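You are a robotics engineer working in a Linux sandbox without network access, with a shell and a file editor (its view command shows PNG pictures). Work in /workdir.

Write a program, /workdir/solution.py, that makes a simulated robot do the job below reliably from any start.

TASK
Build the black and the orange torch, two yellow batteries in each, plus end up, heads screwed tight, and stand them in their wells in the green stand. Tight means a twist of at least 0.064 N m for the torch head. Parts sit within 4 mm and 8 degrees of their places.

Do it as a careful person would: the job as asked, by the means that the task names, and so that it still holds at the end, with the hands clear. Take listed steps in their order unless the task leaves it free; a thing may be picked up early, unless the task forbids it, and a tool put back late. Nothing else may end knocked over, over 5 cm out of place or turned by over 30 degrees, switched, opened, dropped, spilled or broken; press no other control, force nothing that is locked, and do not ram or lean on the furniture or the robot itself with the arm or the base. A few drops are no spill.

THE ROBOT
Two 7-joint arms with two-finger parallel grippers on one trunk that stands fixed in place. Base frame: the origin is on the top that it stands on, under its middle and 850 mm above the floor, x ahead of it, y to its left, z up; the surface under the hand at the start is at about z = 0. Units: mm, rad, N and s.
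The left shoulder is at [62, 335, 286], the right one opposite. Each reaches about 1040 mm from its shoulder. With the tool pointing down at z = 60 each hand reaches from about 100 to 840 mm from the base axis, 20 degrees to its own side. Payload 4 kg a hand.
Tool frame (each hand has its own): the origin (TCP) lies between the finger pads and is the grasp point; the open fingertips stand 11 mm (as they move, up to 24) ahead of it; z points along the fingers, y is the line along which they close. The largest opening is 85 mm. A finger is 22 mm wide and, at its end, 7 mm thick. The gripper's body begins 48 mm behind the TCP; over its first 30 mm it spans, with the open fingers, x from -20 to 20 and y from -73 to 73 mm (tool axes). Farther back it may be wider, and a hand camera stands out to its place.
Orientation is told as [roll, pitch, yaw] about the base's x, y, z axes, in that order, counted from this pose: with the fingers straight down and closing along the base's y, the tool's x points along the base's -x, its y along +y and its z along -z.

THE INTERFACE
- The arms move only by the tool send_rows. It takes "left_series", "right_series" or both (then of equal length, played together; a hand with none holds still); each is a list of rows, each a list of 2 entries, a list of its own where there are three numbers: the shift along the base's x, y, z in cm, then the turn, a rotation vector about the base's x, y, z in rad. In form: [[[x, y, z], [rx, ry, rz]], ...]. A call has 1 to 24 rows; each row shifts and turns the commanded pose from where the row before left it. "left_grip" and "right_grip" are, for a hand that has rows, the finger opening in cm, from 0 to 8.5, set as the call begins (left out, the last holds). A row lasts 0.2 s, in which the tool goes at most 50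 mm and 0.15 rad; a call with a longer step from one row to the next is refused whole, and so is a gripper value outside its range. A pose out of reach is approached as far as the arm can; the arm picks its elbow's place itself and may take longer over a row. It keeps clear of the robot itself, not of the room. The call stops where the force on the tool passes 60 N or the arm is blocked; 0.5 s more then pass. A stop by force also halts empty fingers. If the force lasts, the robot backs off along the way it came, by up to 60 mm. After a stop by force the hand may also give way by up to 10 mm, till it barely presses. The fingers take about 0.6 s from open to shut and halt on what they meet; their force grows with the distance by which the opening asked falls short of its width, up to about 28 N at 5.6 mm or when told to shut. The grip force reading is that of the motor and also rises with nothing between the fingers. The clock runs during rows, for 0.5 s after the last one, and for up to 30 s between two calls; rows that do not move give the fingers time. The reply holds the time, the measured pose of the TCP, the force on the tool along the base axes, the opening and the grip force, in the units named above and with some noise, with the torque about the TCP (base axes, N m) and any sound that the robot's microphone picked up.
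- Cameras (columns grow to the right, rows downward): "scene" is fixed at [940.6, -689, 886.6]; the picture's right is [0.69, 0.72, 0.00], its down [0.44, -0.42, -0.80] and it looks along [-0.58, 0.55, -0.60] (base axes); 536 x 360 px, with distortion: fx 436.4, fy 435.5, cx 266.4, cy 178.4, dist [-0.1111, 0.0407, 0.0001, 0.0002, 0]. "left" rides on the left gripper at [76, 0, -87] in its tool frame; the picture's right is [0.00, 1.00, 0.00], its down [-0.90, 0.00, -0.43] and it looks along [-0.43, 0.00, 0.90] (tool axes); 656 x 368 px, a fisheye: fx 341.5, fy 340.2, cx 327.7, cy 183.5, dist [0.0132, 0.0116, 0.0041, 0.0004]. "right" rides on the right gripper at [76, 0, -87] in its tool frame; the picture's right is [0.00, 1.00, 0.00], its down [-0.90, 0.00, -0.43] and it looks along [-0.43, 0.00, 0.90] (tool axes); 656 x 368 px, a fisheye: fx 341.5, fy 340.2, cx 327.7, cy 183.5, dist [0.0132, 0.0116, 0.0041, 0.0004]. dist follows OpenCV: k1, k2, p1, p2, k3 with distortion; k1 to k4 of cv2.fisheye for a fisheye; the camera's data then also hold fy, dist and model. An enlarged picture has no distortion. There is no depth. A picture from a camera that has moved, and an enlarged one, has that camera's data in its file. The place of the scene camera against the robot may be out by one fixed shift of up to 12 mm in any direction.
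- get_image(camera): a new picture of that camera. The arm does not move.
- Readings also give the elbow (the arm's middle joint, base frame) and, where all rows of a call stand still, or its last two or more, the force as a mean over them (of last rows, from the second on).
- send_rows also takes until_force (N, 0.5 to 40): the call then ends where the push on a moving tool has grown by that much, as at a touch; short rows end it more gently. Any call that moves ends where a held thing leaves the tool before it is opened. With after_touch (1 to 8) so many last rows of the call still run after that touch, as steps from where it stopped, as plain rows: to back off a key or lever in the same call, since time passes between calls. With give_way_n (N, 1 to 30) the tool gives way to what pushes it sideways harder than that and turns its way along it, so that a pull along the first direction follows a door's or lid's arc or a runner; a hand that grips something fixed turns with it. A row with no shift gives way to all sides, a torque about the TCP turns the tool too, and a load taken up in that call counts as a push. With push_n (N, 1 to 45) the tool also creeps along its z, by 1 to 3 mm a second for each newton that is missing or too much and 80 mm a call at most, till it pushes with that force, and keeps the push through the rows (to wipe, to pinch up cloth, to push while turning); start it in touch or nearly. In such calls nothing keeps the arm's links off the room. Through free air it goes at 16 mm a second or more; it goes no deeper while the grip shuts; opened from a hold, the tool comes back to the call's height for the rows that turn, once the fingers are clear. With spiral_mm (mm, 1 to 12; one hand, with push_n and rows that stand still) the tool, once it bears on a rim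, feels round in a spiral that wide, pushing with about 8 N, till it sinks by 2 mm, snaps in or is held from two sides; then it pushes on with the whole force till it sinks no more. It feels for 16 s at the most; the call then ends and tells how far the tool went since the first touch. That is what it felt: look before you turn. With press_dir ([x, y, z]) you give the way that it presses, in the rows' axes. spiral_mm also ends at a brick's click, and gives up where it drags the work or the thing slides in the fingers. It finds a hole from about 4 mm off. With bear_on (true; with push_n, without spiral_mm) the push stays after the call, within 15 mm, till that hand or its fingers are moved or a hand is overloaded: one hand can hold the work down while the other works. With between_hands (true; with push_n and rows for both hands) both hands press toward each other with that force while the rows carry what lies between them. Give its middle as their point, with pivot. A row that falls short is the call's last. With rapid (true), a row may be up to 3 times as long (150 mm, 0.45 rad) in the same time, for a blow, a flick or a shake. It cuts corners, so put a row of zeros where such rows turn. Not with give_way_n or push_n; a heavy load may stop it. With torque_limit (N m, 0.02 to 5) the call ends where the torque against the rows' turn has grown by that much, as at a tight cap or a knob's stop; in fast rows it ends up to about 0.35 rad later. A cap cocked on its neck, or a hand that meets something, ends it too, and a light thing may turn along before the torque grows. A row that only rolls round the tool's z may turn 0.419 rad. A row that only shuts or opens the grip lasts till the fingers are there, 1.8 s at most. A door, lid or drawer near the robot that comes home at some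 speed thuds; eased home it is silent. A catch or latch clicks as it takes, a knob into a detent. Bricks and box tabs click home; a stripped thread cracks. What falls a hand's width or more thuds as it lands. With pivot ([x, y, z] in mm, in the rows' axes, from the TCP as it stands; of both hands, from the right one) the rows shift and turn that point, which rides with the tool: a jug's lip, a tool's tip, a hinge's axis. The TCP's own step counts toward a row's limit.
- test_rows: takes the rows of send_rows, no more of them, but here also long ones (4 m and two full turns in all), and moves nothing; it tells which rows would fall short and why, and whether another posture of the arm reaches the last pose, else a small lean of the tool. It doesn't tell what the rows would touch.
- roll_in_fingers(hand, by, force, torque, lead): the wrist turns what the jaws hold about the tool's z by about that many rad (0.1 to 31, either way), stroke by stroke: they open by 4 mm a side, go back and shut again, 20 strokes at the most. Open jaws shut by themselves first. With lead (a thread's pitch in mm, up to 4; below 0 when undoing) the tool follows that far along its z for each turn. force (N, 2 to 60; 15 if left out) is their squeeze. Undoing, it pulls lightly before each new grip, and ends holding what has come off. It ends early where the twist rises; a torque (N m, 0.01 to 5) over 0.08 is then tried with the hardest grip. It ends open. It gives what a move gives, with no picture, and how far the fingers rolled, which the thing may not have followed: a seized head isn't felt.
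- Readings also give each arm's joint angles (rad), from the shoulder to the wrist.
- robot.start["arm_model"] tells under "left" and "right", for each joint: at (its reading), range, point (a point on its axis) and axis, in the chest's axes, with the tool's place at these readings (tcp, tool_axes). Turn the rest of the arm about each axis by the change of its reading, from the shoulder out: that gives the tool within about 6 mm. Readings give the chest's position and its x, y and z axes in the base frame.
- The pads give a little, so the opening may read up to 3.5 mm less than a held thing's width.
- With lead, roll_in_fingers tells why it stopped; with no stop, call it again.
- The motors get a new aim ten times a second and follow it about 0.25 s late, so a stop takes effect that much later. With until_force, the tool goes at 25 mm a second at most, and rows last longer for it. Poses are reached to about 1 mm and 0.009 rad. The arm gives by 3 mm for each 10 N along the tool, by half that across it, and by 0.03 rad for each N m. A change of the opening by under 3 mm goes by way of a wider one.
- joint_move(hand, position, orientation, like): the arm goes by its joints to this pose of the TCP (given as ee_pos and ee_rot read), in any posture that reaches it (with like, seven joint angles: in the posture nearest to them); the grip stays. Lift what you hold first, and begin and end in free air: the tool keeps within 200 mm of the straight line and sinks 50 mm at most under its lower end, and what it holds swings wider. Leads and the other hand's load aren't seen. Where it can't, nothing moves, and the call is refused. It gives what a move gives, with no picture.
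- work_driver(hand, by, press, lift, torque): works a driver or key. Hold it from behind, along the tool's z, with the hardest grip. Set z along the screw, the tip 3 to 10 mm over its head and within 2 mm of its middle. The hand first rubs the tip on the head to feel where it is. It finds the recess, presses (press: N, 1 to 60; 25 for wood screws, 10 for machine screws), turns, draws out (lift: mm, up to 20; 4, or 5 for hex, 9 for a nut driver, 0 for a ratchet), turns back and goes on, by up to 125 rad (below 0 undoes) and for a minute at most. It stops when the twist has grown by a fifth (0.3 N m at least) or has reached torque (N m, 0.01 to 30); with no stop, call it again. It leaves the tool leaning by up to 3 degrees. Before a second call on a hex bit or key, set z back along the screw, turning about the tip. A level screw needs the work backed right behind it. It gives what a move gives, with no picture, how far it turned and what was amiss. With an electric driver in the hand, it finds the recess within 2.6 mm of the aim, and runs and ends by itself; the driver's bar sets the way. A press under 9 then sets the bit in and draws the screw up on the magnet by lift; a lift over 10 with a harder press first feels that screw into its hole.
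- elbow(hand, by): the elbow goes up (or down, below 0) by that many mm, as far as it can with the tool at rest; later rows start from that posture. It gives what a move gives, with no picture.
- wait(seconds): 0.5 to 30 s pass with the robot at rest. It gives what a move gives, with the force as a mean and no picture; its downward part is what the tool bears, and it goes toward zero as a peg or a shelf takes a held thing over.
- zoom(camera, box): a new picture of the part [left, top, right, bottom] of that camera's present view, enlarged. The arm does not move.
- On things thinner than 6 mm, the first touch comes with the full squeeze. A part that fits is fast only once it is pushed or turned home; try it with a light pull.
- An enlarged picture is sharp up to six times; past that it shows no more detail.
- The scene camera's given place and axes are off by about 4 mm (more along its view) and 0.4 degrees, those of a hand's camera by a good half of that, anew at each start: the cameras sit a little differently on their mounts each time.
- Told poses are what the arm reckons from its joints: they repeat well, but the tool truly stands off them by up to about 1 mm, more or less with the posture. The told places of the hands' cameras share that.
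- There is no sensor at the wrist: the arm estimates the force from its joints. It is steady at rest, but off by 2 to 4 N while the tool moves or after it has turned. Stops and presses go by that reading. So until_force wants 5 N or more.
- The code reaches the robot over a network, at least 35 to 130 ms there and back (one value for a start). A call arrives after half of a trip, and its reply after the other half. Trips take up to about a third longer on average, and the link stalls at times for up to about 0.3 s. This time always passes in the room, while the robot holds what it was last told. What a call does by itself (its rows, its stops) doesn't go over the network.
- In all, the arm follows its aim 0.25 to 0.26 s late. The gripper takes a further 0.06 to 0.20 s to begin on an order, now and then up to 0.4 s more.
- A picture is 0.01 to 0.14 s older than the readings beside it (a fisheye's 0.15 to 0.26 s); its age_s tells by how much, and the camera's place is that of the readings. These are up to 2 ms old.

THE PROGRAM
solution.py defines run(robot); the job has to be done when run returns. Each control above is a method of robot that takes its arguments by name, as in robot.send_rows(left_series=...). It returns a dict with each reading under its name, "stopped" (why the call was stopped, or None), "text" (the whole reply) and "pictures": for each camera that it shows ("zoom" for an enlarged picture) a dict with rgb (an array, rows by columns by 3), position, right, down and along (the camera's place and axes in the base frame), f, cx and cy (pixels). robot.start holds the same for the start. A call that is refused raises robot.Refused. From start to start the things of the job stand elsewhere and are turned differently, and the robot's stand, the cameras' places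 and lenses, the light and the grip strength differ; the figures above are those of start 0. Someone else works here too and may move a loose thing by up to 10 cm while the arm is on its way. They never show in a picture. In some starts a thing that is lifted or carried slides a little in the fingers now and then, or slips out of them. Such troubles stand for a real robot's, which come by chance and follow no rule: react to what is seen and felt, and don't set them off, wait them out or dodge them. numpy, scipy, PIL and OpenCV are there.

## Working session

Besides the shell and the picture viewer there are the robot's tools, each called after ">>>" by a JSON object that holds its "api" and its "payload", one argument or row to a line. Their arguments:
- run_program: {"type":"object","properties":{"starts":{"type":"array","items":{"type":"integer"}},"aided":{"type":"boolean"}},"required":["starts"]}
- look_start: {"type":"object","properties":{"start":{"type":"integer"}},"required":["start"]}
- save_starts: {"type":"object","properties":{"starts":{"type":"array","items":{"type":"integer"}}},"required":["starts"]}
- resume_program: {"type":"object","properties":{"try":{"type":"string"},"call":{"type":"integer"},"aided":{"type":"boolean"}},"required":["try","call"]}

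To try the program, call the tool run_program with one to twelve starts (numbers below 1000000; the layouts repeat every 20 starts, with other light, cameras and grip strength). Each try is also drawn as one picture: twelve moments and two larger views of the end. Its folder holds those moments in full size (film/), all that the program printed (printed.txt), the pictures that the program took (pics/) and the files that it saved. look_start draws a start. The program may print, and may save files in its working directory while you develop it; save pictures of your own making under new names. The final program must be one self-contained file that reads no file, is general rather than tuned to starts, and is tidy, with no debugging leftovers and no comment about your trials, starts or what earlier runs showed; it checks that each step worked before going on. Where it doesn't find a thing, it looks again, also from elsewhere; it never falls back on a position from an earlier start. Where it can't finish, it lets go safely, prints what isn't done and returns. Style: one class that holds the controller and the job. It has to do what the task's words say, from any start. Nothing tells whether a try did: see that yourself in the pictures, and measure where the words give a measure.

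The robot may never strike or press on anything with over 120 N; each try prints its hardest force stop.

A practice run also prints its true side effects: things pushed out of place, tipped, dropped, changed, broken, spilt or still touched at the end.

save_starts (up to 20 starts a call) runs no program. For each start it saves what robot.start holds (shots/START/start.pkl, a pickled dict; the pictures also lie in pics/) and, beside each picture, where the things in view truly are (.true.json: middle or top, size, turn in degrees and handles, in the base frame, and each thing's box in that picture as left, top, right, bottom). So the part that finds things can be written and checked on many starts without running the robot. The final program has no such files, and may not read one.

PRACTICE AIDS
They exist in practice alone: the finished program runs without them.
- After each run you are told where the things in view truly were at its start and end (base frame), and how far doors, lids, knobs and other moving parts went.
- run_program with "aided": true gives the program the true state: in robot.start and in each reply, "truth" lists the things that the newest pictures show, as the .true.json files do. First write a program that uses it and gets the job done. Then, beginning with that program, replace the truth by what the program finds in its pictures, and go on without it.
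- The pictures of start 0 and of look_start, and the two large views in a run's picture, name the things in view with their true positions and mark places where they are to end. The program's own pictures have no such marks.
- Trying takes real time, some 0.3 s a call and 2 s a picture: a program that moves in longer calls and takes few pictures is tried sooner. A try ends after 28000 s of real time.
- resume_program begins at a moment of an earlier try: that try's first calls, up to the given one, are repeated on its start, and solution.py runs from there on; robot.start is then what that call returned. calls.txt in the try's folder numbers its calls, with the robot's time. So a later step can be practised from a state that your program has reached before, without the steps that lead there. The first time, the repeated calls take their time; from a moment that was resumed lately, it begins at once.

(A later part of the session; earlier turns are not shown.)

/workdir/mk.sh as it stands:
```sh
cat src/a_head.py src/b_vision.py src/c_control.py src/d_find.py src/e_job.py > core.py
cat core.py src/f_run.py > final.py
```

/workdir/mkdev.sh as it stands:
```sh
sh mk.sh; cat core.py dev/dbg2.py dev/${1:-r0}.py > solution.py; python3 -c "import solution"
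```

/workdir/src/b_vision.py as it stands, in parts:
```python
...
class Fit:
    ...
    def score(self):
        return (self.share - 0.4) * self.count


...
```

```bash
cd /workdir && cat src/e_job.py src/f_run.py
```

```text
    # Handling

    @staticmethod
    def grasp_poses(part, tilts):
        """Tool poses all round a part that grip it near its top, each with its tilt against the part's axis.

        With a tilt above zero the camera sees the part more from the side.
        """
        tilt, toward = np.repeat(tilts, 24)[:, None], np.tile(around(part.axis, 24), (len(tilts), 1))
        axes = frame(-part.axis * np.cos(tilt) - toward * np.sin(tilt), toward * np.cos(tilt) - part.axis * np.sin(tilt))
        tip = fingertip(2 * part.radius)
        positions = part.top - (FINGER_REACH - tip * np.cos(tilt) - 11 * np.abs(np.sin(tilt))) * part.axis
        floor = min(part.top[2], part.foot[2]) - part.radius * norm(part.axis[:2])
        lowest = positions[:, 2] + tip * axes[:, 2, 2] - 11 * np.abs(axes[:, 2, 0])
        positions[:, 2] += np.maximum(floor + 2.5 - lowest, 0)
        fair = (axes[:, 2, 2] < -0.4) & (np.abs(axes[:, 2, 1]) < (0.1 if part.lying else 0.2))
        return positions[fair], axes[fair], tilt[fair, 0]

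    def plan_grasp(self, part, seat, hands=HANDS, tilts=np.radians(np.arange(-90, 91, 15))):
        """The best grasp; if it may be, one with which the hand can take the part straight to the seat."""
        options = []
        for hand in hands:
            for by_top, end in ((True, part), (False, replace(part, top=part.foot, axis=-part.axis))):
                positions, axes, tilt = self.grasp_poses(end, tilts)
                costs = np.minimum(np.abs(tilt) * 4, 5) + 3 * ((-1.1 < tilt) & (tilt < -0.4))
                costs += self.effort(hand, positions, axes)
                for play in (20.0, 10.0):
                    opening = 2 * part.radius + play
                    gaps = [self.room(hand, positions + rise * part.way_out, axes, opening, [part])
                            for rise in (0, 15, max(70, part.sunk + 35))]
                    total = costs + (20 - play) / 5 + np.maximum(20 - np.minimum(gaps[1], gaps[2] - 10), 0) / 4
                    options += [(total[i], abs(tilt[i]), by_top, Grasp(hand, positions[i], axes[i], opening, by_top))
                                for i in np.flatnonzero(np.min(gaps, axis=0) > 0.5)]
        axial = replace(part, top=np.zeros(3), axis=-UP, key=None)
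        onward = {hand: self.seat_poses(OTHER[hand], axial, seat)[2].min() if seat else np.inf for hand in hands}
        least, best = np.inf, None
        for cost, tilt, by_top, grasp in sorted(options, key=lambda option: option[0]):
            if cost > least:
                break
            if not by_top:
                cost += 9 + min(onward[grasp.hand], 8) if tilt < 1.1 else np.inf
            elif seat:
                further = self.seat_poses(grasp.hand, part.gripped(grasp.position, grasp.axes), seat)[2].min()
                grasp.direct = bool(np.isfinite(further))
                cost += further if grasp.direct or tilt > 1.1 else 8
            if cost < least:
                least, best = cost, grasp
        if best is None:
            raise Trouble(f'no hand can grip the {part}')
        return best

    def seat_poses(self, hand, hold, seat):
        """Tool poses that bring the held part's foot to the mouth of a seat, and their costs (inf: it can't be)."""
        keys = around(seat.axis, 24) if seat.key is None or hold.key is None else seat.key[None]
        positions, axes = hold.tool_poses(seat.top + hold.length * seat.axis, seat.axis, keys)
        opening = 2 * hold.radius + 16
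        things = [part for part in self.parts if part.top is not None and norm(part.top - seat.top) < 10]
        gaps = [self.room(hand, positions - depth * seat.axis, axes, opening, things) for depth in (seat.depth - 14, -40)]
        costs = self.strain(hand, positions + 40 * seat.axis, axes) + np.maximum(30 - gaps[1], 0) / 10
        return positions, axes, np.where(np.min(gaps, axis=0) > 6, costs, np.inf)

    def approach(self, part, seat, **limits):
        """Sets the open fingers of a fitting hand about a part. Returns the hand."""
        if part.top is None:
            self.search([part])
        try:
            grasp = self.plan_grasp(part, seat, **limits)
        except Trouble:
            if not part.sunk:
                part.near, part.top = part.middle, None
            raise
        hand = grasp.hand
        self.park(OTHER[hand])
        self.grip(hand, grasp.opening)
        self.hover(hand, grasp.position + 70 * part.way_out, grasp.axes, part.outline, part.top, part.axis)
        self.examine(hand, part)
        grasp = self.plan_grasp(part, seat, hands=[hand], **limits)
        above = grasp.position + (2 * part.radius + 8 if part.lying else FINGER_REACH + 9) * part.way_out
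        self.grip(hand, grasp.opening)
        self.go(hand, above, grasp.axes)
        self.settle(hand, above, grasp.axes, part.way_out)
        for _ in range(2):
            if not self.line(hand, grasp.position, grasp.axes, step=4, until_force=7):
                return hand
        if norm(self.position(hand) - grasp.position) > 3:
            self.move(hand, above + 20 * part.way_out)
            raise Trouble(f'the {hand} hand met something beside the {part}')
        return hand

    def take(self, hand, part, pose):
        """Shuts the fingers on a part at this pose. Returns whether they hold it."""
        self.grip(hand, 0)
        if not -6 < self.opening(hand) - 2 * part.radius < 3:
            self.grip(hand, 2 * part.radius + 20)
            return False
        hold = pose.gripped(self.position(hand), self.axes(hand))
        self.held[hand], self.hold[hand] = part, replace(hold, top=hold.top * [1, 0, 1], axis=unit(hold.axis * [1, 0, 1]))
        return True

    def pick(self, part, seat):
        hand = self.approach(part, seat)
        held = self.take(hand, part, part)
        self.shift(hand, (part.sunk + 35) * part.way_out, step=12)
        if not held:
            raise Trouble(f'the {hand} hand missed the {part}')

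    def meeting(self, giver):
        """Poses of both hands at which the part that one holds by its foot can pass to the other."""
        taker, hold = OTHER[giver], self.hold[giver]
        tops = np.array([[x, y, z] for x in (260.0, 320, 380) for y in (-70, 0, 70) for z in (190, 260, 330)])
        directions = unit([[x, SIDE[taker], z] for x in (-0.6, -0.3, 0, 0.3, 0.6) for z in (-0.5, 0, 0.5)])
        poses = [(*hold.tool_poses(top, axis, around(axis, 12)), np.tile(top, (12, 1)), np.tile(axis, (12, 1)))
                 for top in tops for axis in directions]
        positions, axes, tops, directions = (np.concatenate(column * 2) for column in zip(*poses))
        taking = frame(-directions, axes[:, :, 1] * np.repeat([1, -1], len(axes) // 2)[:, None])
        stops = [(giver, positions, axes), (giver, positions - 80 * axes[:, :, 2], axes), (taker, tops, taking),
                 (taker, tops + 90 * directions, taking)]
        ease = np.min([np.minimum(self.reach_margin(*stop), 100 * (ROLL_LIMIT - np.abs(self.roll(*stop))))
                       for stop in stops], axis=0)
        best = np.argsort(tops[:, 2] / 30 - np.minimum(ease, 35))[:200]
        gaps = np.min([self.room(hand, p[best], a[best], 65) for hand, p, a in stops], axis=0)
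        if gaps.max() < 15:
            raise Trouble('the hands cannot meet')
        index = best[np.argmax(gaps >= min(30, gaps.max()))]
        return positions[index], axes[index], taking[index]

    def hand_over(self, giver):
        """Passes a part that is held by its foot to the other hand, which takes it by its top."""
        taker, part = OTHER[giver], self.held[giver]
        position, axes, taking = self.meeting(giver)
        self.park(taker)
        self.go(giver, position, axes)
        self.grip(taker, 2 * part.radius + 22)
        pose = self.load(giver)
        self.go(taker, pose.top + 170 * pose.axis, taking)
        try:
            self.move(taker, pose.top + 65 * pose.axis, taking)
            self.check_hold(giver)
            view = self.close_up(taker, pose.top, pose.radius + 22)
            plane = square_to(pose.axis)
            top = match(view, pose.outline, [(pose.top, pose.axis, grid(*(16 * plane), step=1.2))], 1.2)[1]
            found = fit([view], pose.outline, top, pose.axis, np.vstack([20 * plane, 3 * pose.axis]), 0.06 * plane,
                        reaches=(2.5, 1.5, 0.8, 0.5))
            if found.share < 0.45:
                raise Trouble(f'the {part} does not show in the {giver} hand')
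            pose = replace(pose, top=found.top, axis=found.axis)
            taking = frame(-pose.axis, taking[:, 0])
            goal = pose.top - (FINGER_REACH - fingertip(2 * part.radius)) * pose.axis
            self.settle(taker, goal + 32 * pose.axis, taking, pose.axis)
            self.line(taker, goal, taking, step=4, until_force=7)
            self.check_hold(giver)
            if norm(self.position(taker) - goal) > 4 or not self.take(taker, part, pose):
                raise Trouble(f'the {taker} hand missed the {part}')
        except Trouble:
            self.shift(taker, -110 * self.axes(taker)[:, 2])
            raise
        self.release(giver, 22)
        self.shift(giver, -80 * self.axes(giver)[:, 2])
        self.park(giver)

    def depth(self, hand, seat):
        """How deep the foot of the held part is in a seat."""
        return (seat.top - self.load(hand).foot) @ seat.axis

    def lower(self, hand, seat, depth):
        """Lowers the held part gently along a seat's axis, until it is that deep or bears. Returns how deep it is."""
        for _ in range(3):
            before = self.depth(hand, seat)
            if not self.line(hand, self.position(hand) - (depth - before) * seat.axis, step=2, until_force=5):
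                break
            if self.depth(hand, seat) < before + 1.5 or self.depth(hand, seat) > seat.depth - 2:
                break
        return self.depth(hand, seat)

    def feel_in(self, hand, seat):
        """Feels round on the rim of a seat, pushing lightly, until the held part sinks in."""
        self.call('send_rows', **{hand + '_series': [STILL] * 3}, push_n=4, spiral_mm=4, press_dir=(-seat.axis).tolist())
        self.check_hold(hand)

    def align(self, hand, seat, height):
        """Sets the held part in line with a seat, its foot that high over the mouth."""
        hold = self.hold[hand]
        axes = swing(self.load(hand).axis, seat.axis) @ self.axes(hand)
        if seat.key is not None:
            axes = turn(seat.axis * angle_about(seat.axis, axes @ hold.key, seat.key)) @ axes
        mouth = seat.top - axes @ hold.foot
        self.go(hand, mouth + 28 * seat.axis, axes)
        self.settle(hand, mouth + height * seat.axis, axes, seat.axis)

    def insert(self, hand, seat):
        """Puts the held part into a seat and lets it go."""
        part = self.held[hand]
        self.park(OTHER[hand])
        positions, axes, costs = self.seat_poses(hand, self.hold[hand], seat)
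        best = np.argmin(costs + self.effort(hand, positions, axes))
        self.hover(hand, positions[best] + 38 * seat.axis, axes[best], OUTLINES[seat.outline], seat.top, seat.axis)
        if not self.gauge(hand) or (seat.key is not None and self.hold[hand].key is None):
            raise Trouble(f'it does not show how the {part} sits in the hand')
        view = dict(self.close_up(hand, seat.top, 36), cover=self.load(hand).spheres())
        found = fit_standing(view, OUTLINES[seat.outline], seat.top, seat.axis, 7)
        if found.share < 0.4:
            raise Trouble(f'the {seat.outline} is not to be seen')
        seat.top = found.top
        self.align(hand, seat, 6)
        goal = seat.depth + 1.5 * seat.firm
        depth = self.lower(hand, seat, goal)
        if depth < min(seat.depth - 1, 20):
            self.feel_in(hand, seat)
            depth = self.depth(hand, seat)
            if 3 < depth < seat.depth - 2:
                depth = self.lower(hand, seat, goal)
        if depth < seat.depth - (2.8 if seat.firm else 8):
            self.shift(hand, (depth + 30) * seat.axis, step=12)
            raise Trouble(f'the {part} did not go into the {seat.outline}')
        self.release(hand)
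        self.shift(hand, 45 * seat.axis, step=20)

    def set_down(self, hand, seat=None):
        """Stands the held part on a free spot of the bench from which a hand can take it straight to the seat."""
        part = self.held[hand]
        spots = grid([240, 0, 0], [0, 330, 0], step=30) + [330, 30, 0]
        probes = np.concatenate([spots, np.zeros((len(spots), 1))], axis=1)[:, None]
        free = np.minimum(box_gaps(probes, np.vstack([self.boxes, MOUNTS])), sphere_gaps(probes, np.concatenate(self.loose_spheres())))
        away = norm(aside(spots - self.position(hand), UP))
        if seat:
            away += norm(aside(spots - seat.top, UP))
        for index in np.argsort(away / 8 - np.minimum(free, 75))[:80]:
            place = Seat(None, spots[index], UP, 0.0, True)
            positions, axes, costs = self.seat_poses(hand, self.hold[hand], place)
            standing = Part(part.colour, part.kind, place.top + part.length * UP)
            try:
                if free[index] > 40 and np.isfinite(costs).any() and (not seat or self.plan_grasp(standing, seat).direct):
                    break
            except Trouble:
                continue
        else:
            raise Trouble(f'there is no room to set the {part} down')
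        self.park(OTHER[hand])
        self.go(hand, positions + 38 * UP, axes, costs + self.effort(hand, positions, axes))
        self.align(hand, place, 8 if self.gauge(hand) else 26)
        self.lower(hand, place, 4)
        standing = self.load(hand)
        part.top, part.axis, part.key, part.sunk = standing.foot * [1, 1, 0] + part.length * UP, UP, standing.key, 0.0
        self.release(hand, 20)
        self.shift(hand, 45 * UP, step=20)

    def bring(self, part, seat, seated):
        """Takes a part to a seat, turning it over or regripping it as needed, until seated() sees it there."""
        tries, in_doubt = 0, False
        for _ in range(14):
            hand = self.holder(part)
            try:
                if hand is None and in_doubt:
                    in_doubt = False
                    if seated():
                        return
                elif hand is None:
                    tries = 0
                    self.pick(part, seat)
                elif norm(self.hold[hand].foot) < norm(self.hold[hand].top):
                    self.hand_over(hand)
                elif tries < 2 and np.isfinite(self.seat_poses(hand, self.hold[hand], seat)[2]).any():
                    tries, in_doubt = tries + 1, True
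                    self.insert(hand, seat)
                else:
                    in_doubt = False
                    self.set_down(hand, seat)
            except Trouble as trouble:
                print(trouble)
        raise Trouble(f'the {part} could not be put into the {seat.outline}')

    # The job

    def survey(self):
        """Finds the furniture and the parts, and works out how the cameras sit."""
        self.find_stand()
        loose = [Part('yellow', 'battery') for _ in range(4)] + [Part('orange', 'barrel'), Part('orange', 'head')]
        barrel = Part('black', 'barrel', self.tube.top + (122 - TUBE_DEPTH) * self.tube.axis, self.tube.axis, sunk=TUBE_DEPTH)
        self.parts = loose + [barrel, Part('black', 'head', self.nest, -UP)]
        self.search(loose)
        self.wells['orange'].top = self.calibrate('right', 'orange well', self.wells['orange'].top, UP)[0].top
        found, views = self.calibrate('left', 'black rim', barrel.top, barrel.axis)
        barrel.top, barrel.axis = found.top, found.axis
        tabs = [tab for tab in (find_tab(view, found.top, found.axis) for view in views) if tab is not None]
        if not tabs:
            raise Trouble("the black barrel's switch is not to be seen")
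        self.tube.top, self.tube.axis = found.top - (122 - TUBE_DEPTH) * found.axis, found.axis
        self.tube.key = across(np.median(tabs, axis=0), found.axis)

    def part(self, colour, kind):
        return next(part for part in self.parts if (part.colour, part.kind) == (colour, kind))

    def mount_barrel(self, colour):
        barrel = self.part(colour, 'barrel')
        if not barrel.sunk:
            self.bring(barrel, self.tube, lambda: self.sits(barrel, self.tube, TUBE_DEPTH))

    def load_batteries(self, colour):
        barrel = self.part(colour, 'barrel')
        for count in (1, 2):
            batteries = [part for part in self.parts if part.kind == 'battery']
            battery = min(batteries, key=lambda part: np.inf if part.top is None else norm(part.top - barrel.top))

            def loaded():
                if self.count_batteries(barrel) == count:
                    return True
                battery.near, battery.top = barrel.top if battery.top is not None else battery.near, None
                return False

            self.bring(battery, Seat(colour + ' rim', barrel.top, barrel.axis, 50 - FINGER_REACH - 3, False), loaded)
            self.parts.remove(battery)

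    def fit_head(self, colour):
        barrel, head = self.part(colour, 'barrel'), self.part(colour, 'head')
        rim = Seat(colour + ' rim', barrel.top, barrel.axis, 7.4, True)
        self.bring(head, rim, lambda: self.sits(head, rim, rim.depth))
        self.parts.remove(barrel)
        self.screw(head, rim)
        head.kind, head.top, head.sunk = 'torch', aside(head.top - rim.top, rim.axis) + rim.top + 20 * rim.axis, TUBE_DEPTH

    def screw(self, head, rim):
        """Turns the head until the twist rises after the thread's full turn, and tries that twist once more."""
        hand = self.approach(head, None, tilts=np.zeros(1))
        turned = 0.0
        for _ in range(6):
            reply = self.call('roll_in_fingers', hand=hand, by=7.5, force=20, torque=TWIST, lead=2.6)
            rolled, rose = reply['fingers rolled'], 'twist' in str(reply['stopped'])
            turned += rolled
            if rose and turned > 4 and rolled < 0.3:
                self.shift(hand, 45 * head.axis, step=20)
                return
            if rose and turned <= 4:
                self.call('roll_in_fingers', hand=hand, by=-turned - 1, force=20, lead=-2.6)
                turned = 0.0
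            if turned == 0 or not rose:
                self.grip(hand, 0)
                self.feel_in(hand, rim)
        self.grip(hand, 2 * head.radius + 20)
        self.shift(hand, 45 * head.axis, step=20)
        raise Trouble(f'the {head} does not screw tight')

    def stand(self, colour):
        torch, well = self.part(colour, 'torch'), self.wells[colour]
        self.bring(torch, well, lambda: self.sits(torch, well, well.depth))

    def withdraw(self):
        """Sets down what a hand still holds, and takes both hands clear."""
        for hand in HANDS:
            try:
                if self.held[hand]:
                    self.set_down(hand)
            except Trouble as trouble:
                print(trouble)
        for hand in HANDS:
            try:
                self.park(hand)
            except Trouble as trouble:
                print(trouble)

    def work(self):
        steps = [('find the parts', self.survey, ())]
        for colour in ('black', 'orange'):
            steps += [(f'put the {colour} barrel in the tube', self.mount_barrel, (colour,)),
                      (f'load the {colour} barrel', self.load_batteries, (colour,)),
                      (f'screw on the {colour} head', self.fit_head, (colour,)),
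                      (f'stand the {colour} torch in its well', self.stand, (colour,))]
        try:
            while steps:
                steps[0][1](*steps[0][2])
                steps.pop(0)
            print('Both torches are built and stand in their wells.')
        except Trouble as trouble:
            print(f'Stopped: {trouble}. Not done: ' + '; '.join(step[0] for step in steps) + '.')
        self.withdraw()


def run(robot):
    TorchBuilder(robot).work()
```

```bash
cd /workdir && sed -n 318,356p src/b_vision.py; sed -n 1,110p src/c_control.py
```

```text
    def gripped(self, position, axes):
        """This part in the frame of a tool at this pose."""
        return self.carried(-axes.T @ position, axes.T)

    def tool_poses(self, top, axis, keys):
        """Tool poses that bring this part, told in the tool frame, to top and axis, turned toward each of keys."""
        key = square_to(self.axis)[0] if self.key is None else self.key
        axes = frame(axis, keys) @ frame(self.axis, key).T
        return top - axes @ self.top, axes


@dataclass
class Seat:
    """Where a part is to go: a mouth with its outline (None for the bare bench), and how deep the foot goes in.

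    In a firm seat the part comes to bear; in another it is let go as far down as the fingers can take it.
    key is the direction in which a barrel's switch has to point.
    """
    outline: str
    top: np.ndarray
    axis: np.ndarray
    depth: float
    firm: bool
    key: np.ndarray = None


@dataclass
class Grasp:
    hand: str
    position: np.ndarray
    axes: np.ndarray
    opening: float
    direct: bool


class Trouble(Exception):
    """A step did not work."""


class TorchBuilder:
    """The controller of both arms, and the job."""

    def __init__(self, robot):
        self.robot = robot
        self.state = robot.start
        self.held = dict.fromkeys(HANDS)        # the part in each hand
        self.hold = dict.fromkeys(HANDS)        # and how it sits there, in the tool frame
        self.parked = set()
        self.parts = []
        self.boxes = MAST
        self.wells, self.tube, self.nest = {}, None, None
        self.shoulder, self.roll_sign, self.camera = {}, {}, {}
        for hand in HANDS:
            model = robot.start['arm_model'][hand]
            joints, tcp = np.array(model['point']), np.array(model['tcp'])
            self.shoulder[hand] = joints[0] * [1, 1, 0] + robot.start['chest position']
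            self.links = norm(np.array([joints[3] - joints[1], joints[5] - joints[3], tcp - joints[5]]))
            self.roll_sign[hand] = np.sign(np.dot(model['axis'][6], tcp - joints[5]))
            view, tool = self.make_view('scene', robot.start['pictures'][hand]), self.axes(hand)
            self.camera[hand] = dict(view, eye=(view['eye'] - self.position(hand)) @ tool, axes=tool.T @ view['axes'])
        self.camera['scene'] = self.make_view('scene', robot.start['pictures']['scene'])

    # Readings

    def call(self, control, **arguments):
        try:
            reply = getattr(self.robot, control)(**arguments)
        except self.robot.Refused as refusal:
            raise Trouble(f'{control} was refused: {refusal}') from None
        self.state = {**self.state, **reply}
        return reply

    def position(self, hand):
        return np.array(self.state[hand + '_ee_pos'], float)

    def axes(self, hand):
        return Rotation.from_euler('xyz', self.state[hand + '_ee_rot']).as_matrix() @ TOOL_DOWN

    def opening(self, hand):
        return self.state[hand + '_grip_width']

    def load(self, hand):
        """The part in the hand, where it now is."""
        return self.hold[hand].carried(self.position(hand), self.axes(hand))

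    def holder(self, part):
        return next((hand for hand in HANDS if self.held[hand] is part), None)

    # Pictures

    def lens_at(self, hand, position, axes):
        """What the hand's camera would be at this pose of the tool, on which it rides."""
        mount = self.camera[hand]
        return dict(mount, tcp=position, tool=axes, opening=self.opening(hand), eye=position + axes @ mount['eye'],
                    axes=axes @ mount['axes'])

    def lens(self, camera):
        return self.lens_at(camera, self.position(camera), self.axes(camera)) if camera in HANDS else self.camera[camera]

    def make_view(self, camera, picture):
        view = dict(picture, planes=colour_planes(picture['rgb']))
        if camera in HANDS:
            lens = self.lens(camera)
            return dict(view, **{name: lens[name] for name in ('tcp', 'tool', 'opening', 'eye', 'axes')})
        axes = Rotation.from_matrix(np.column_stack([picture[k] for k in ('right', 'down', 'along')])).as_matrix()
        return dict(view, eye=np.array(picture['position'], float), axes=axes)

    def picture(self, camera):
        return self.make_view(camera, self.call('get_image', camera=camera)['pictures'][camera])

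    def close_up(self, camera, points, margin):
        """An enlarged picture of what lies within margin (mm) of the points."""
        lens, points = self.lens(camera), np.reshape(points, (-1, 3))
        size = np.array(lens['rgb'].shape[1::-1])
        pixels, spare = project(lens, points), margin * pixels_per_mm(lens, points)[:, None]
        low, high = np.clip([(pixels - spare).min(axis=0), (pixels + spare).max(axis=0)], 0, size)
        half = np.clip(max(high - low) / 2, size[0] / 12, size[1] / 2 - 1)
        middle = np.clip((low + high) / 2, half, size - half - 1)
        box = [int(v) for v in (*(middle - half), *(middle + half))]
        return self.make_view(camera, self.call('zoom', camera=camera, box=box)['pictures']['zoom'])

    # Reach and clearance

    def posture(self, hand, position, along):
        """Elbow, wrist and forearm direction, elbow up, for TCP positions and tool directions."""
        upper, fore, tool = self.links
        wrist = position - tool * along
        span = wrist - self.shoulder[hand]
        length = norm(span)[..., None]
        ahead = (upper ** 2 - fore ** 2 + length ** 2) / (2 * length)
        rise = np.sqrt(np.maximum(upper ** 2 - ahead ** 2, 0))
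        elbow = self.shoulder[hand] + ahead * unit(span) + rise * across(UP, unit(span))
        return elbow, wrist, unit(wrist - elbow)

    def roll(self, hand, position, axes):
        """The angle of the last joint at this pose; it is zero where the camera faces away from the arm."""
        along = axes[..., 2]
        return angle_about(along, self.posture(hand, position, along)[2], axes[..., 0])

    def present_roll(self, hand):
        roll = self.roll(hand, self.position(hand), self.axes(hand))
        joint = self.roll_sign[hand] * self.state[hand + '_joint angles'][6]
        return roll + 2 * np.pi * np.round((joint - roll) / (2 * np.pi))

    def rolled(self, hand, position, along, roll):
        """The tool's axes for a direction and an angle of the last joint."""
        zero = across(self.posture(hand, position, along)[2], along)
        roll = np.asarray(roll)[..., None]
        return frame(along, np.cos(roll) * zero + np.sin(roll) * np.cross(along, zero))
```

```bash
cd /workdir && cat dev/dbg2.py dev/r0.py dev/off.py; cat dev/t9.py; ls runs; nproc
```

```text
# ---- development only ----
import pickle, time as _time, traceback, os
np.set_printoptions(precision=2, suppress=True, linewidth=200)
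B = None
class _P(pickle.Pickler):
    def persistent_id(self, o): return o.__name__ if o is Part or o is Seat else None
class _U(pickle.Unpickler):
    def persistent_load(self, n): return globals()[n]
def log(*a):
    print(f'#{B.n} t{B.state.get("clock", 0):.0f}', *a, flush=True)
def draw(view, outline, top, axis, im=None, col=(255, 0, 255)):
    im = view['rgb'].copy() if im is None else im
    for p in contour_in(view, outline, top, axis)[1]:
        cv2.circle(im, (int(p[0] * 16), int(p[1] * 16)), 16, col, -1, cv2.LINE_AA, 4)
    return im
_fit = fit; FITS = []
def fit(views, outline, top, axis, *a, **k):
    f = _fit(views, outline, top, axis, *a, **k)
    name = next(n for n, o in OUTLINES.items() if o is outline)
    if not B.quiet or f.share > .45:
        log(f'      fit {name} top {f.top} axis {f.axis.round(3)} share {f.share:.2f} n {f.count}')
        B.k += 1; FITS.append((B.n, name, f.top, f.axis, f.share, len(views)))
        im = draw(views[0], outline, f.top, f.axis)
        cv2.putText(im, f'{B.n} {name} {f.share:.2f}', (5, 25), 0, .8, (255, 0, 0), 2)
        cv2.imwrite(f'f{B.n:03d}_{B.k:03d}.jpg', im[..., ::-1])
    return f
class Dev(TorchBuilder):
    n = 0; k = 0; quiet = False; verbose = True; nest_level = 0
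    def call(self, control, **a):
        self.n += 1
        try:
            r = super().call(control, **a)
        except Trouble as t:
            log('REFUSED', control, t); raise
        l = self.state
        if 'truth' in r and control in ('zoom', 'get_image'):
            self.truths[self.n] = r['truth']
        if control not in ('zoom', 'get_image'):
            for h in [h for h in HANDS if h + '_series' in a or a.get('hand') == h] or HANDS:
                log(f"        {control[:4]} {h[0]} n{len(a.get(h+'_series',[]))} p{l[h+'_ee_pos']} F{l[h+'_wrist_force']} w{l[h+'_grip_width']} g{l[h+'_grasp_force']} e{norm(self.posture(h,self.position(h),self.axes(h)[:,2])[0]-l[h+'_elbow']):.0f} q{np.round(l[h+'_joint angles'],1).tolist() if len(a.get(h+'_series',[]))>9 else ''}",
                    {k: v for k, v in a.items() if 'series' not in k and k not in ('hand', 'press_dir')} or '', ('STOP ' + l['stopped']) if l['stopped'] else '')
            ex = [x for x in r['text'].split('\n') if not x.startswith(('clock', 'left_', 'right_', 'chest', 'left joints allow', 'right joints allow', 'stopped'))]
            if ex: log('        >>', ex)
        return r
    def make_view(self, camera, picture):
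        v = super().make_view(camera, picture)
        self.views[self.n] = {k: x for k, x in v.items() if k not in ('planes', 'rgb')}
        if self.n: cv2.imwrite(f'v{self.n:03d}.png', v['rgb'][..., ::-1])
        return v
    def recognise(self, *a):
        self.quiet = True
        try: return super().recognise(*a)
        finally: self.quiet = False
    def snap(self, tag):
        d = {k: v for k, v in self.__dict__.items() if k not in ('robot', 'views', 'truths')}
        d['state'] = {k: v for k, v in d['state'].items() if k != 'pictures'}
        d['camera'] = {c: {k: x for k, x in v.items() if k != 'planes'} for c, v in d['camera'].items()}
        with open(f's{self.n:03d}_{tag}.pkl', 'wb') as f: _P(f).dump(d)
def _short(x):
    if isinstance(x, Part): return f'<{x} {x.top} {x.axis}>'
    if isinstance(x, Seat): return f'<seat {x.outline} {x.top}>'
    if isinstance(x, Grasp): return f'<grasp {x.hand} {x.position} z{x.axes[:,2]} x{x.axes[:,0]} o{x.opening} {x.direct}>'
    if isinstance(x, Fit): return f'<fit {x.top} {x.axis.round(3)} {x.share:.2f} m{x.mount.round(4)}>'
    if isinstance(x, (list, tuple)): return '[' + ' '.join(map(_short, x[:8])) + ']'
    if isinstance(x, dict) or callable(x): return '.'
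    if isinstance(x, np.ndarray): return str(x) if x.size < 4 else '..'
    return f'{x:.2f}' if isinstance(x, float) else str(x)
def _wrap(name, snap=False):
    inner = getattr(Dev, name)
    def f(self, *a, **k):
        if snap: self.snap(name)
        log(' ' * self.nest_level + name, *map(_short, a)); self.nest_level += 1
        try:
            r = inner(self, *a, **k)
            if r is not None: log(' ' * self.nest_level + '=', _short(r))
            if name == 'gauge': log(' ' * self.nest_level + 'hold', _short(self.hold[a[0]]), self.hold[a[0]].key)
            if name == 'examine': log(' ' * self.nest_level + 'key', a[1].key)
            if name == 'calibrate': log('camera', self.camera[a[0]]['eye'])
            return r
        finally: self.nest_level -= 1
    setattr(Dev, name, f)
for _n in ('mount_barrel', 'load_batteries', 'fit_head', 'stand', 'bring'): _wrap(_n, True)
for _n in ('spot_wells calibrate search recognise examine sits count_batteries gauge plan_grasp take pick hand_over lower '
           'feel_in insert set_down screw withdraw').split(): _wrap(_n)
def begin(robot, snap=None):
    global B
    Dev.views = {}; Dev.truths = {}
    if snap:
        B = Dev.__new__(Dev); B.__dict__.update(_U(open(snap, 'rb')).load()); B.robot = robot; B.nest_level = 0
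        B.state = {**B.state, **robot.start}
    else:
        B = Dev(robot)
    return B
def finish():
    pickle.dump((B.views, B.truths, FITS), open('views.pkl', 'wb'))
    log('END cpu', round(_time.process_time()))
def run(robot):
    b = begin(robot)
    try:
        b.work()
    except Exception:
        print(traceback.format_exc())
    finish()
import sys,pickle,glob; sys.path.insert(0,'/workdir')
from core import *
np.set_printoptions(precision=2,suppress=True,linewidth=200)
class Run:
    def __init__(s,k):
        s.d=glob.glob(f'/workdir/runs/{k}*')[0]; x=pickle.load(open(s.d+'/views.pkl','rb')); s.views,s.truths=x[:2]; s.fits=x[2] if len(x)>2 else []
    def view(s,n):
        rgb=cv2.imread(f'{s.d}/v{n:03d}.png')[...,::-1].copy(); return dict(s.views[n],rgb=rgb,planes=colour_planes(rgb))
def rows(views,outline,top,axis,reach=1.2):
    out=[]
    for row in outline:
        m=[];st=[]
        for v in views:
            if len(contour_in(v,[row],top,axis)[0])==0: continue
            p,n,f,s=edge_points(v,[row],top,axis,reach); m+=list(dot(f-project(v,p),n)/pixels_per_mm(v,top)); st+=list(s)
        m=np.array(m); out.append(f'{row[0]}{row[1]}@{row[2]}: n{len(m)} '+(f'{np.median(m):+.2f} ±{np.median(abs(m-np.median(m))):.2f} s{np.median(st):.2f}' if len(m) else ''))
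    return ' | '.join(out)
def draw(view,outline,top,axis,im=None,col=(255,0,255)):
    im=view['rgb'].copy() if im is None else im
    for p in contour_in(view,outline,top,axis)[1]: cv2.circle(im,(int(p[0]*16),int(p[1]*16)),16,col,-1,cv2.LINE_AA,4)
    return im
def sheet(ims,cols,size=500,name='/workdir/v/m.png'):
    ims=[cv2.resize(i,(size,size*i.shape[0]//i.shape[1]),interpolation=cv2.INTER_AREA) for i in ims]; ims=[np.pad(i,((0,size-i.shape[0]),(0,0),(0,0))) for i in ims]; ims+=[0*ims[0]]*(-len(ims)%cols)
    cv2.imwrite(name,np.vstack([np.hstack(ims[i:i+cols]) for i in range(0,len(ims),cols)])[...,::-1])
from off import *
for k in sys.argv[1:]:
    r=Run(k); seen=set()
    for n,name,t,a,sh,nv in r.fits:
        v=r.view(n)
        if nv>1 or n>225 or norm(v['eye']-t)<300 or 'well' in name: continue
        o=OUTLINES[name]
        f=fit_standing(v,o,t,a,4) if abs(a[2])>.7 else fit_lying(v,o,t,a,SIZES[name.split()[1]][1],4,.1)
        print(k,n,name,f.top,f.axis,f'{sh:.2f} -> {f.share:.2f} n{f.count}')
002_start9
003_start0
004_start0
005_start0
006_start0
007_start20
008_start20
009_start20
010_start20
011_start15
012_start21
013_start21
013_start22
013_start35
2
```

```bash
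cd /workdir && sed -i 's/return (self.share - 0.4) \* self.count/return (self.share - 0.55) * self.count/' src/b_vision.py && sh mkdev.sh
```

```text
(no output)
```

>>> {"api": "run_program", "payload": {
  "starts": [40,41,42,43,44,45,46,47,48,49,50,51],
  "aided": true
}}

```text
start 40: the program ran to its end; ended at 533 s after 310 calls; force stops 0; side effects: none; picture: runs/014_start40/film.png
truly, at the start (base frame, mm): torch barrel middle [338.0, 271.0, 162.0], turned -81.0 degrees; long life battery middle [493.0, 229.0, 25.0], turned -31.0 degrees; long life battery middle [284.0, -174.0, 25.0], turned -2.0 degrees; torch barrel middle [288.0, -124.0, 61.0], turned -67.0 degrees; long life battery middle [71.0, -133.0, 25.0], turned 52.0 degrees; long life battery middle [157.0, 161.0, 25.0], turned 106.0 degrees; torch head middle [323.0, 177.0, 51.0], turned -90.0 degrees; torch head middle [207.0, -97.0, 15.0], turned -87.0 degrees; inspection lamp switch middle [475.0, -98.0, 441.0], turned to -18.0 degrees (shut -18.0, open 18.0); black torch switch middle [320.0, 265.0, 181.0], slid to -0.0 (shut 0.0, open 7.0); torch head middle [500.0, -308.0, 135.0], turned -82.0 degrees; optical fibre middle [372.0, 274.0, 97.0]; optical fibre middle [308.0, 309.0, 106.0]; torch head middle [500.0, -372.0, 135.0], turned -102.0 degrees; sprung fixture plate middle [324.0, 245.0, 57.0], slid to -0.0 (shut 0.0, open 4.0); limit switch roller lever middle [293.0, 116.0, 26.0], turned to -0.0 degrees (shut 0.0, open 9.0)
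truly, at the end (base frame, mm): torch barrel middle [395.0, -184.0, 67.0], turned -105.0 degrees; long life battery middle [396.0, -185.0, 47.0], turned -68.0 degrees; long life battery middle [395.0, -268.0, 47.0], turned -13.0 degrees; torch barrel middle [395.0, -267.0, 67.0], turned -136.0 degrees; long life battery middle [395.0, -268.0, 97.0], turned 64.0 degrees; long life battery middle [396.0, -185.0, 97.0], turned 132.0 degrees; torch head middle [396.0, -184.0, 133.0], turned -145.0 degrees; torch head middle [395.0, -267.0, 133.0], turned -97.0 degrees; tester contact slider middle [230.0, -477.0, 40.0], slid to 30.0 (shut 0.0, open 30.0); battery test button middle [192.0, -470.0, 26.0], slid to -0.0 (shut 0.0, open 3.0); torch head middle [500.0, -438.0, 135.0], turned -87.0 degrees; blackened torch bulb middle [365.0, -450.0, 19.0], turned -90.0 degrees; acrylic post middle [95.0, 566.0, 39.0], turned -90.0 degrees; green torch switch middle [481.0, -439.0, 87.0], slid to 0.0 (shut 0.0, open 7.0); acrylic post middle [95.0, 614.0, 39.0], turned -90.0 degrees; battery tester middle [218.0, -435.0, 24.0], turned -90.0 degrees
truly, parts that move: inspection lamp switch turns from -18 (shut) to 18 (open) degrees: -18 at the start, -18 to -18 on the way, -18 at the end; black torch switch slides from 0 (shut) to 7 (open) mm: -0 at the start, -0 to -0 on the way, -0 at the end; sprung fixture plate slides from 0 (shut) to 4 (open) mm: -0 at the start, -0 to 0.4 on the way, -0 at the end; limit switch roller lever turns from 0 (shut) to 9 (open) degrees: -0 at the start, -0 to 0.4 on the way, -0 at the end; orange torch switch slides from 0 (shut) to 7 (open) mm: 0 at the start, 0 to 0.1 on the way, 0 at the end; red torch switch slides from 0 (shut) to 7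 (open) mm: 0 at the start, 0 to 0 on the way, 0 at the end; tester contact slider slides from 0 (shut) to 30 (open) mm: 30 at the start, 30 to 30 on the way, 30 at the end; battery test button slides from 0 (shut) to 3 (open) mm: -0 at the start, -0 to -0 on the way, -0 at the end
9, 219.7] F[0.5, -0.2, -3.1] w42.8 g26.0 e119 q[0.7, 1.0, -0.9, 0.9, 0.6, 1.3, 0.2]  
#298 t514         >> ['hardest press of base, trunk or arm so far: 59 N']
#298 t514    gauge left
#299 t514       fit orange torch top [ 395.1  -269.46  217.23] axis [-0.   -0.01  1.  ] share 0.76 n 210
#299 t514     = True
#299 t514     hold <orange torch [-0.1   0.31  2.53] [ 0.26 -0.   -0.96]> None
#300 t514       fit orange well top [ 395.08 -267.06   38.73] axis [0. 0. 1.] share 1.00 n 78
#301 t515         send l n2 p[394.9, -266.1, 211.3] F[0.9, -3.1, -3.1] w42.8 g26.0 e124 q  
#301 t515         >> ['hardest press of base, trunk or arm so far: 59 N']
#302 t516         send l n1 p[395.7, -267.1, 189.3] F[1.7, -2.3, -4.4] w42.8 g25.7 e127 q  
#302 t516         >> ['hardest press of base, trunk or arm so far: 59 N']
#303 t517         send l n1 p[395.8, -266.1, 189.7] F[2.1, -2.1, -5.5] w42.8 g25.9 e128 q  
#303 t517         >> ['hardest press of base, trunk or arm so far: 59 N']
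#304 t518         send l n1 p[395.4, -266.4, 188.6] F[0.0, -2.3, -6.3] w42.8 g25.7 e127 q  
#304 t518         >> ['hardest press of base, trunk or arm so far: 59 N']
#304 t518    lower left <seat orange well [ 395.08 -267.06   38.73]> 35.50
#305 t522         send l n21 p[395.8, -266.8, 149.3] F[1.4, 0.9, 0.8] w42.8 g25.8 e132 q[0.7, 1.0, -0.8, 1.0, 0.7, 1.1, 0.2] {'until_force': 5} 
#305 t522         >> ['hardest press of base, trunk or arm so far: 59 N']
#305 t522     = 33.89
#306 t524         send l n1 p[395.8, -266.9, 149.5] F[1.9, 0.5, 2.9] w58.5 g0.1 e132 q {'left_grip': 5.86} 
#306 t524         >> ['hardest press of base, trunk or arm so far: 59 N']
#307 t525         send l n3 p[395.3, -266.1, 194.0] F[2.3, 1.1, 0.7] w58.5 g0.0 e124 q  
#307 t525         >> ['hardest press of base, trunk or arm so far: 59 N']
#307 t525   sits <orange torch [344.14 260.37 240.99] [ 0.07 -0.12  0.99]> <seat orange well [ 395.08 -267.06   38.73]> 34.00
#308 t527         send l n3 p[384.8, -264.9, 216.4] F[0.9, 0.9, 2.4] w58.5 g0.1 e109 q  
#308 t527         >> ['hardest press of base, trunk or arm so far: 59 N']
#309 t527       fit orange lens top [ 394.76 -267.93  146.68] axis [0. 0. 1.] share 1.00 n 151
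#309 t527    = True
Both torches are built and stand in their wells.
#309 t527 withdraw
#310 t532         send l n22 p[280.4, 579.5, 301.3] F[2.0, 2.5, 2.0] w58.5 g0.1 e16 q[-1.1, 0.1, -0.3, 1.8, 0.0, 1.3, 0.6]  
#310 t532         >> ['hardest press of base, trunk or arm so far: 59 N']
#310 t532 END cpu 17

start 41: the program ran to its end; ended at 304 s after 308 calls; force stops 0; side effects: barrel/cap is still touched; picture: runs/014_start41/film.png
truly, at the start (base frame, mm): torch barrel middle [388.0, 170.0, 162.0], turned -81.0 degrees; long life battery middle [272.0, -200.0, 25.0], turned 123.0 degrees; long life battery middle [205.0, -276.0, 25.0], turned 170.0 degrees; torch barrel middle [188.0, -91.0, 61.0], turned 55.0 degrees; long life battery middle [261.0, 125.0, 25.0], turned -134.0 degrees; long life battery middle [217.0, -198.0, 25.0], turned -85.0 degrees; torch head middle [373.0, 77.0, 51.0], turned -90.0 degrees; torch head middle [330.0, -262.0, 15.0], turned -65.0 degrees; inspection lamp switch middle [525.0, -198.0, 441.0], turned to -18.0 degrees (shut -18.0, open 18.0); black torch switch middle [370.0, 165.0, 181.0], slid to -0.0 (shut 0.0, open 7.0); torch head middle [550.0, -408.0, 135.0], turned -82.0 degrees; optical fibre middle [359.0, 209.0, 106.0]; optical fibre middle [422.0, 174.0, 97.0]; alkaline battery middle [347.0, -346.0, 29.0], turned -40.0 degrees; rechargeable battery middle [295.0, -344.0, 29.0], turned -90.0 degrees; sprung fixture plate middle [374.0, 145.0, 57.0], slid to -0.0 (shut 0.0, open 4.0)
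truly, at the end (base frame, mm): torch barrel middle [388.0, 170.0, 162.0], turned -81.0 degrees; long life battery middle [391.0, 165.0, 194.0], turned 159.0 degrees; long life battery middle [205.0, -276.0, 25.0], turned 170.0 degrees; torch barrel middle [188.0, -91.0, 61.0], turned 55.0 degrees; long life battery middle [388.0, 171.0, 145.0], turned -79.0 degrees; long life battery middle [217.0, -198.0, 25.0], turned -85.0 degrees; torch head middle [280.0, -579.0, 285.0], turned 103.0 degrees; torch head middle [330.0, -262.0, 15.0], turned -65.0 degrees; tester contact slider middle [280.0, -577.0, 40.0], slid to 30.0 (shut 0.0, open 30.0); battery test button middle [242.0, -570.0, 26.0], slid to -0.0 (shut 0.0, open 3.0); battery tester middle [267.0, -535.0, 24.0], turned -90.0 degrees; acrylic post middle [145.0, 514.0, 39.0], turned -90.0 degrees; blackened torch bulb middle [415.0, -550.0, 19.0], turned -90.0 degrees; torch head middle [550.0, -538.0, 135.0], turned -87.0 degrees; torch bulb middle [415.0, -510.0, 19.0], turned -90.0 degrees; acrylic post middle [145.0, 466.0, 39.0], turned -90.0 degrees
truly, parts that move: inspection lamp switch turns from -18 (shut) to 18 (open) degrees: -18 at the start, -18 to -18 on the way, -18 at the end; black torch switch slides from 0 (shut) to 7 (open) mm: -0 at the start, -0 to -0 on the way, 0 at the end; sprung fixture plate slides from 0 (shut) to 4 (open) mm: -0 at the start, -0 to -0 on the way, -0 at the end; orange torch switch slides from 0 (shut) to 7 (open) mm: 0 at the start, 0 to 0 on the way, 0 at the end; red torch switch slides from 0 (shut) to 7 (open) mm: 0 at the start, 0 to 0 on the way, 0 at the end; tester contact slider slides from 0 (shut) to 30 (open) mm: 30 at the start, 30 to 30 on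 the way, 30 at the end; battery test button slides from 0 (shut) to 3 (open) mm: -0 at the start, -0 to -0 on the way, -0 at the end; limit switch roller lever turns from 0 (shut) to 9 (open) degrees: -0 at the start, -0 to -0 on the way, -0 at the end
  
#299 t292         >> ['right hand out of reach, approached as far as the arm can: row 1 (row 1: joint 1 at its end (1 is at the shoulder); short by 12.0 mm and 0.07 rad)']
#300 t293         send r n8 p[531.2, 60.8, 229.4] F[-2.6, 1.4, 2.3] w42.8 g27.6 e258 q  
#300 t293         >> ['right hand out of reach, approached as far as the arm can: row 1 (row 1: joint 1 at its end (1 is at the shoulder); short by 12.0 mm and 0.07 rad)']
#301 t293         send r n10 p[532.3, 59.9, 228.3] F[-2.7, 1.4, 2.4] w42.8 g27.1 e259 q[3.1, -1.0, 1.6, 1.4, 1.1, 1.2, -0.1]  
#301 t293         >> ['right hand out of reach, approached as far as the arm can: row 1 (row 1: joint 1 at its end (1 is at the shoulder); short by 9.0 mm and 0.052 rad)']
#302 t294         send r n10 p[533.2, 60.2, 228.3] F[-3.1, 1.1, 3.2] w42.8 g27.7 e259 q[3.1, -1.0, 1.6, 1.5, 1.1, 1.2, -0.0]  
#302 t294         >> ['right hand out of reach, approached as far as the arm can: row 1 (row 1: joint 1 at its end (1 is at the shoulder); short by 9.0 mm and 0.052 rad)']
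#303 t295         send r n10 p[534.3, 60.2, 227.6] F[-3.4, 0.9, 2.6] w42.8 g27.6 e259 q[3.1, -1.0, 1.6, 1.4, 1.1, 1.2, -0.0]  
#303 t295         >> ['right hand out of reach, approached as far as the arm can: row 1 (row 1: joint 1 at its end (1 is at the shoulder); short by 9.0 mm and 0.052 rad)']
#304 t296         send r n12 p[535.5, 60.3, 227.2] F[-2.9, 1.1, 3.4] w42.8 g27.3 e259 q[3.1, -1.0, 1.6, 1.4, 1.1, 1.2, -0.0]  
#304 t296         >> ['right hand out of reach, approached as far as the arm can: row 1 (row 1: joint 1 at its end (1 is at the shoulder); short by 7.0 mm and 0.052 rad)']
#305 t296         send r n11 p[536.7, 60.3, 226.2] F[-2.8, 1.0, 3.4] w42.8 g27.6 e259 q[3.1, -1.0, 1.6, 1.4, 1.1, 1.2, -0.0]  
#305 t296         >> ['right hand out of reach, approached as far as the arm can: row 1 (row 1: joint 1 at its end (1 is at the shoulder); short by 8.0 mm and 0.07 rad)']
#306 t297         send r n11 p[537.7, 59.6, 226.1] F[-3.5, 1.1, 3.3] w42.8 g27.7 e258 q[3.1, -1.0, 1.7, 1.4, 1.1, 1.2, -0.0]  
#306 t297         >> ['right hand out of reach, approached as far as the arm can: row 1 (row 1: joint 1 at its end (1 is at the shoulder); short by 8.0 mm and 0.07 rad)']
no clear way for the right arm
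#307 t303         send r n24 p[279.1, -564.2, 299.4] F[-2.4, 1.1, 2.4] w42.4 g28.1 e361 q[1.3, -0.9, 1.1, 1.9, 0.8, 1.8, -0.2]  
#308 t304         send r n1 p[280.0, -579.3, 299.1] F[-2.8, 1.7, 1.1] w42.4 g28.1 e359 q  
#308 t304 END cpu 14

start 42: the program ran to its end; ended at 488 s after 265 calls; force stops 0; side effects: none; picture: runs/014_start42/film.png
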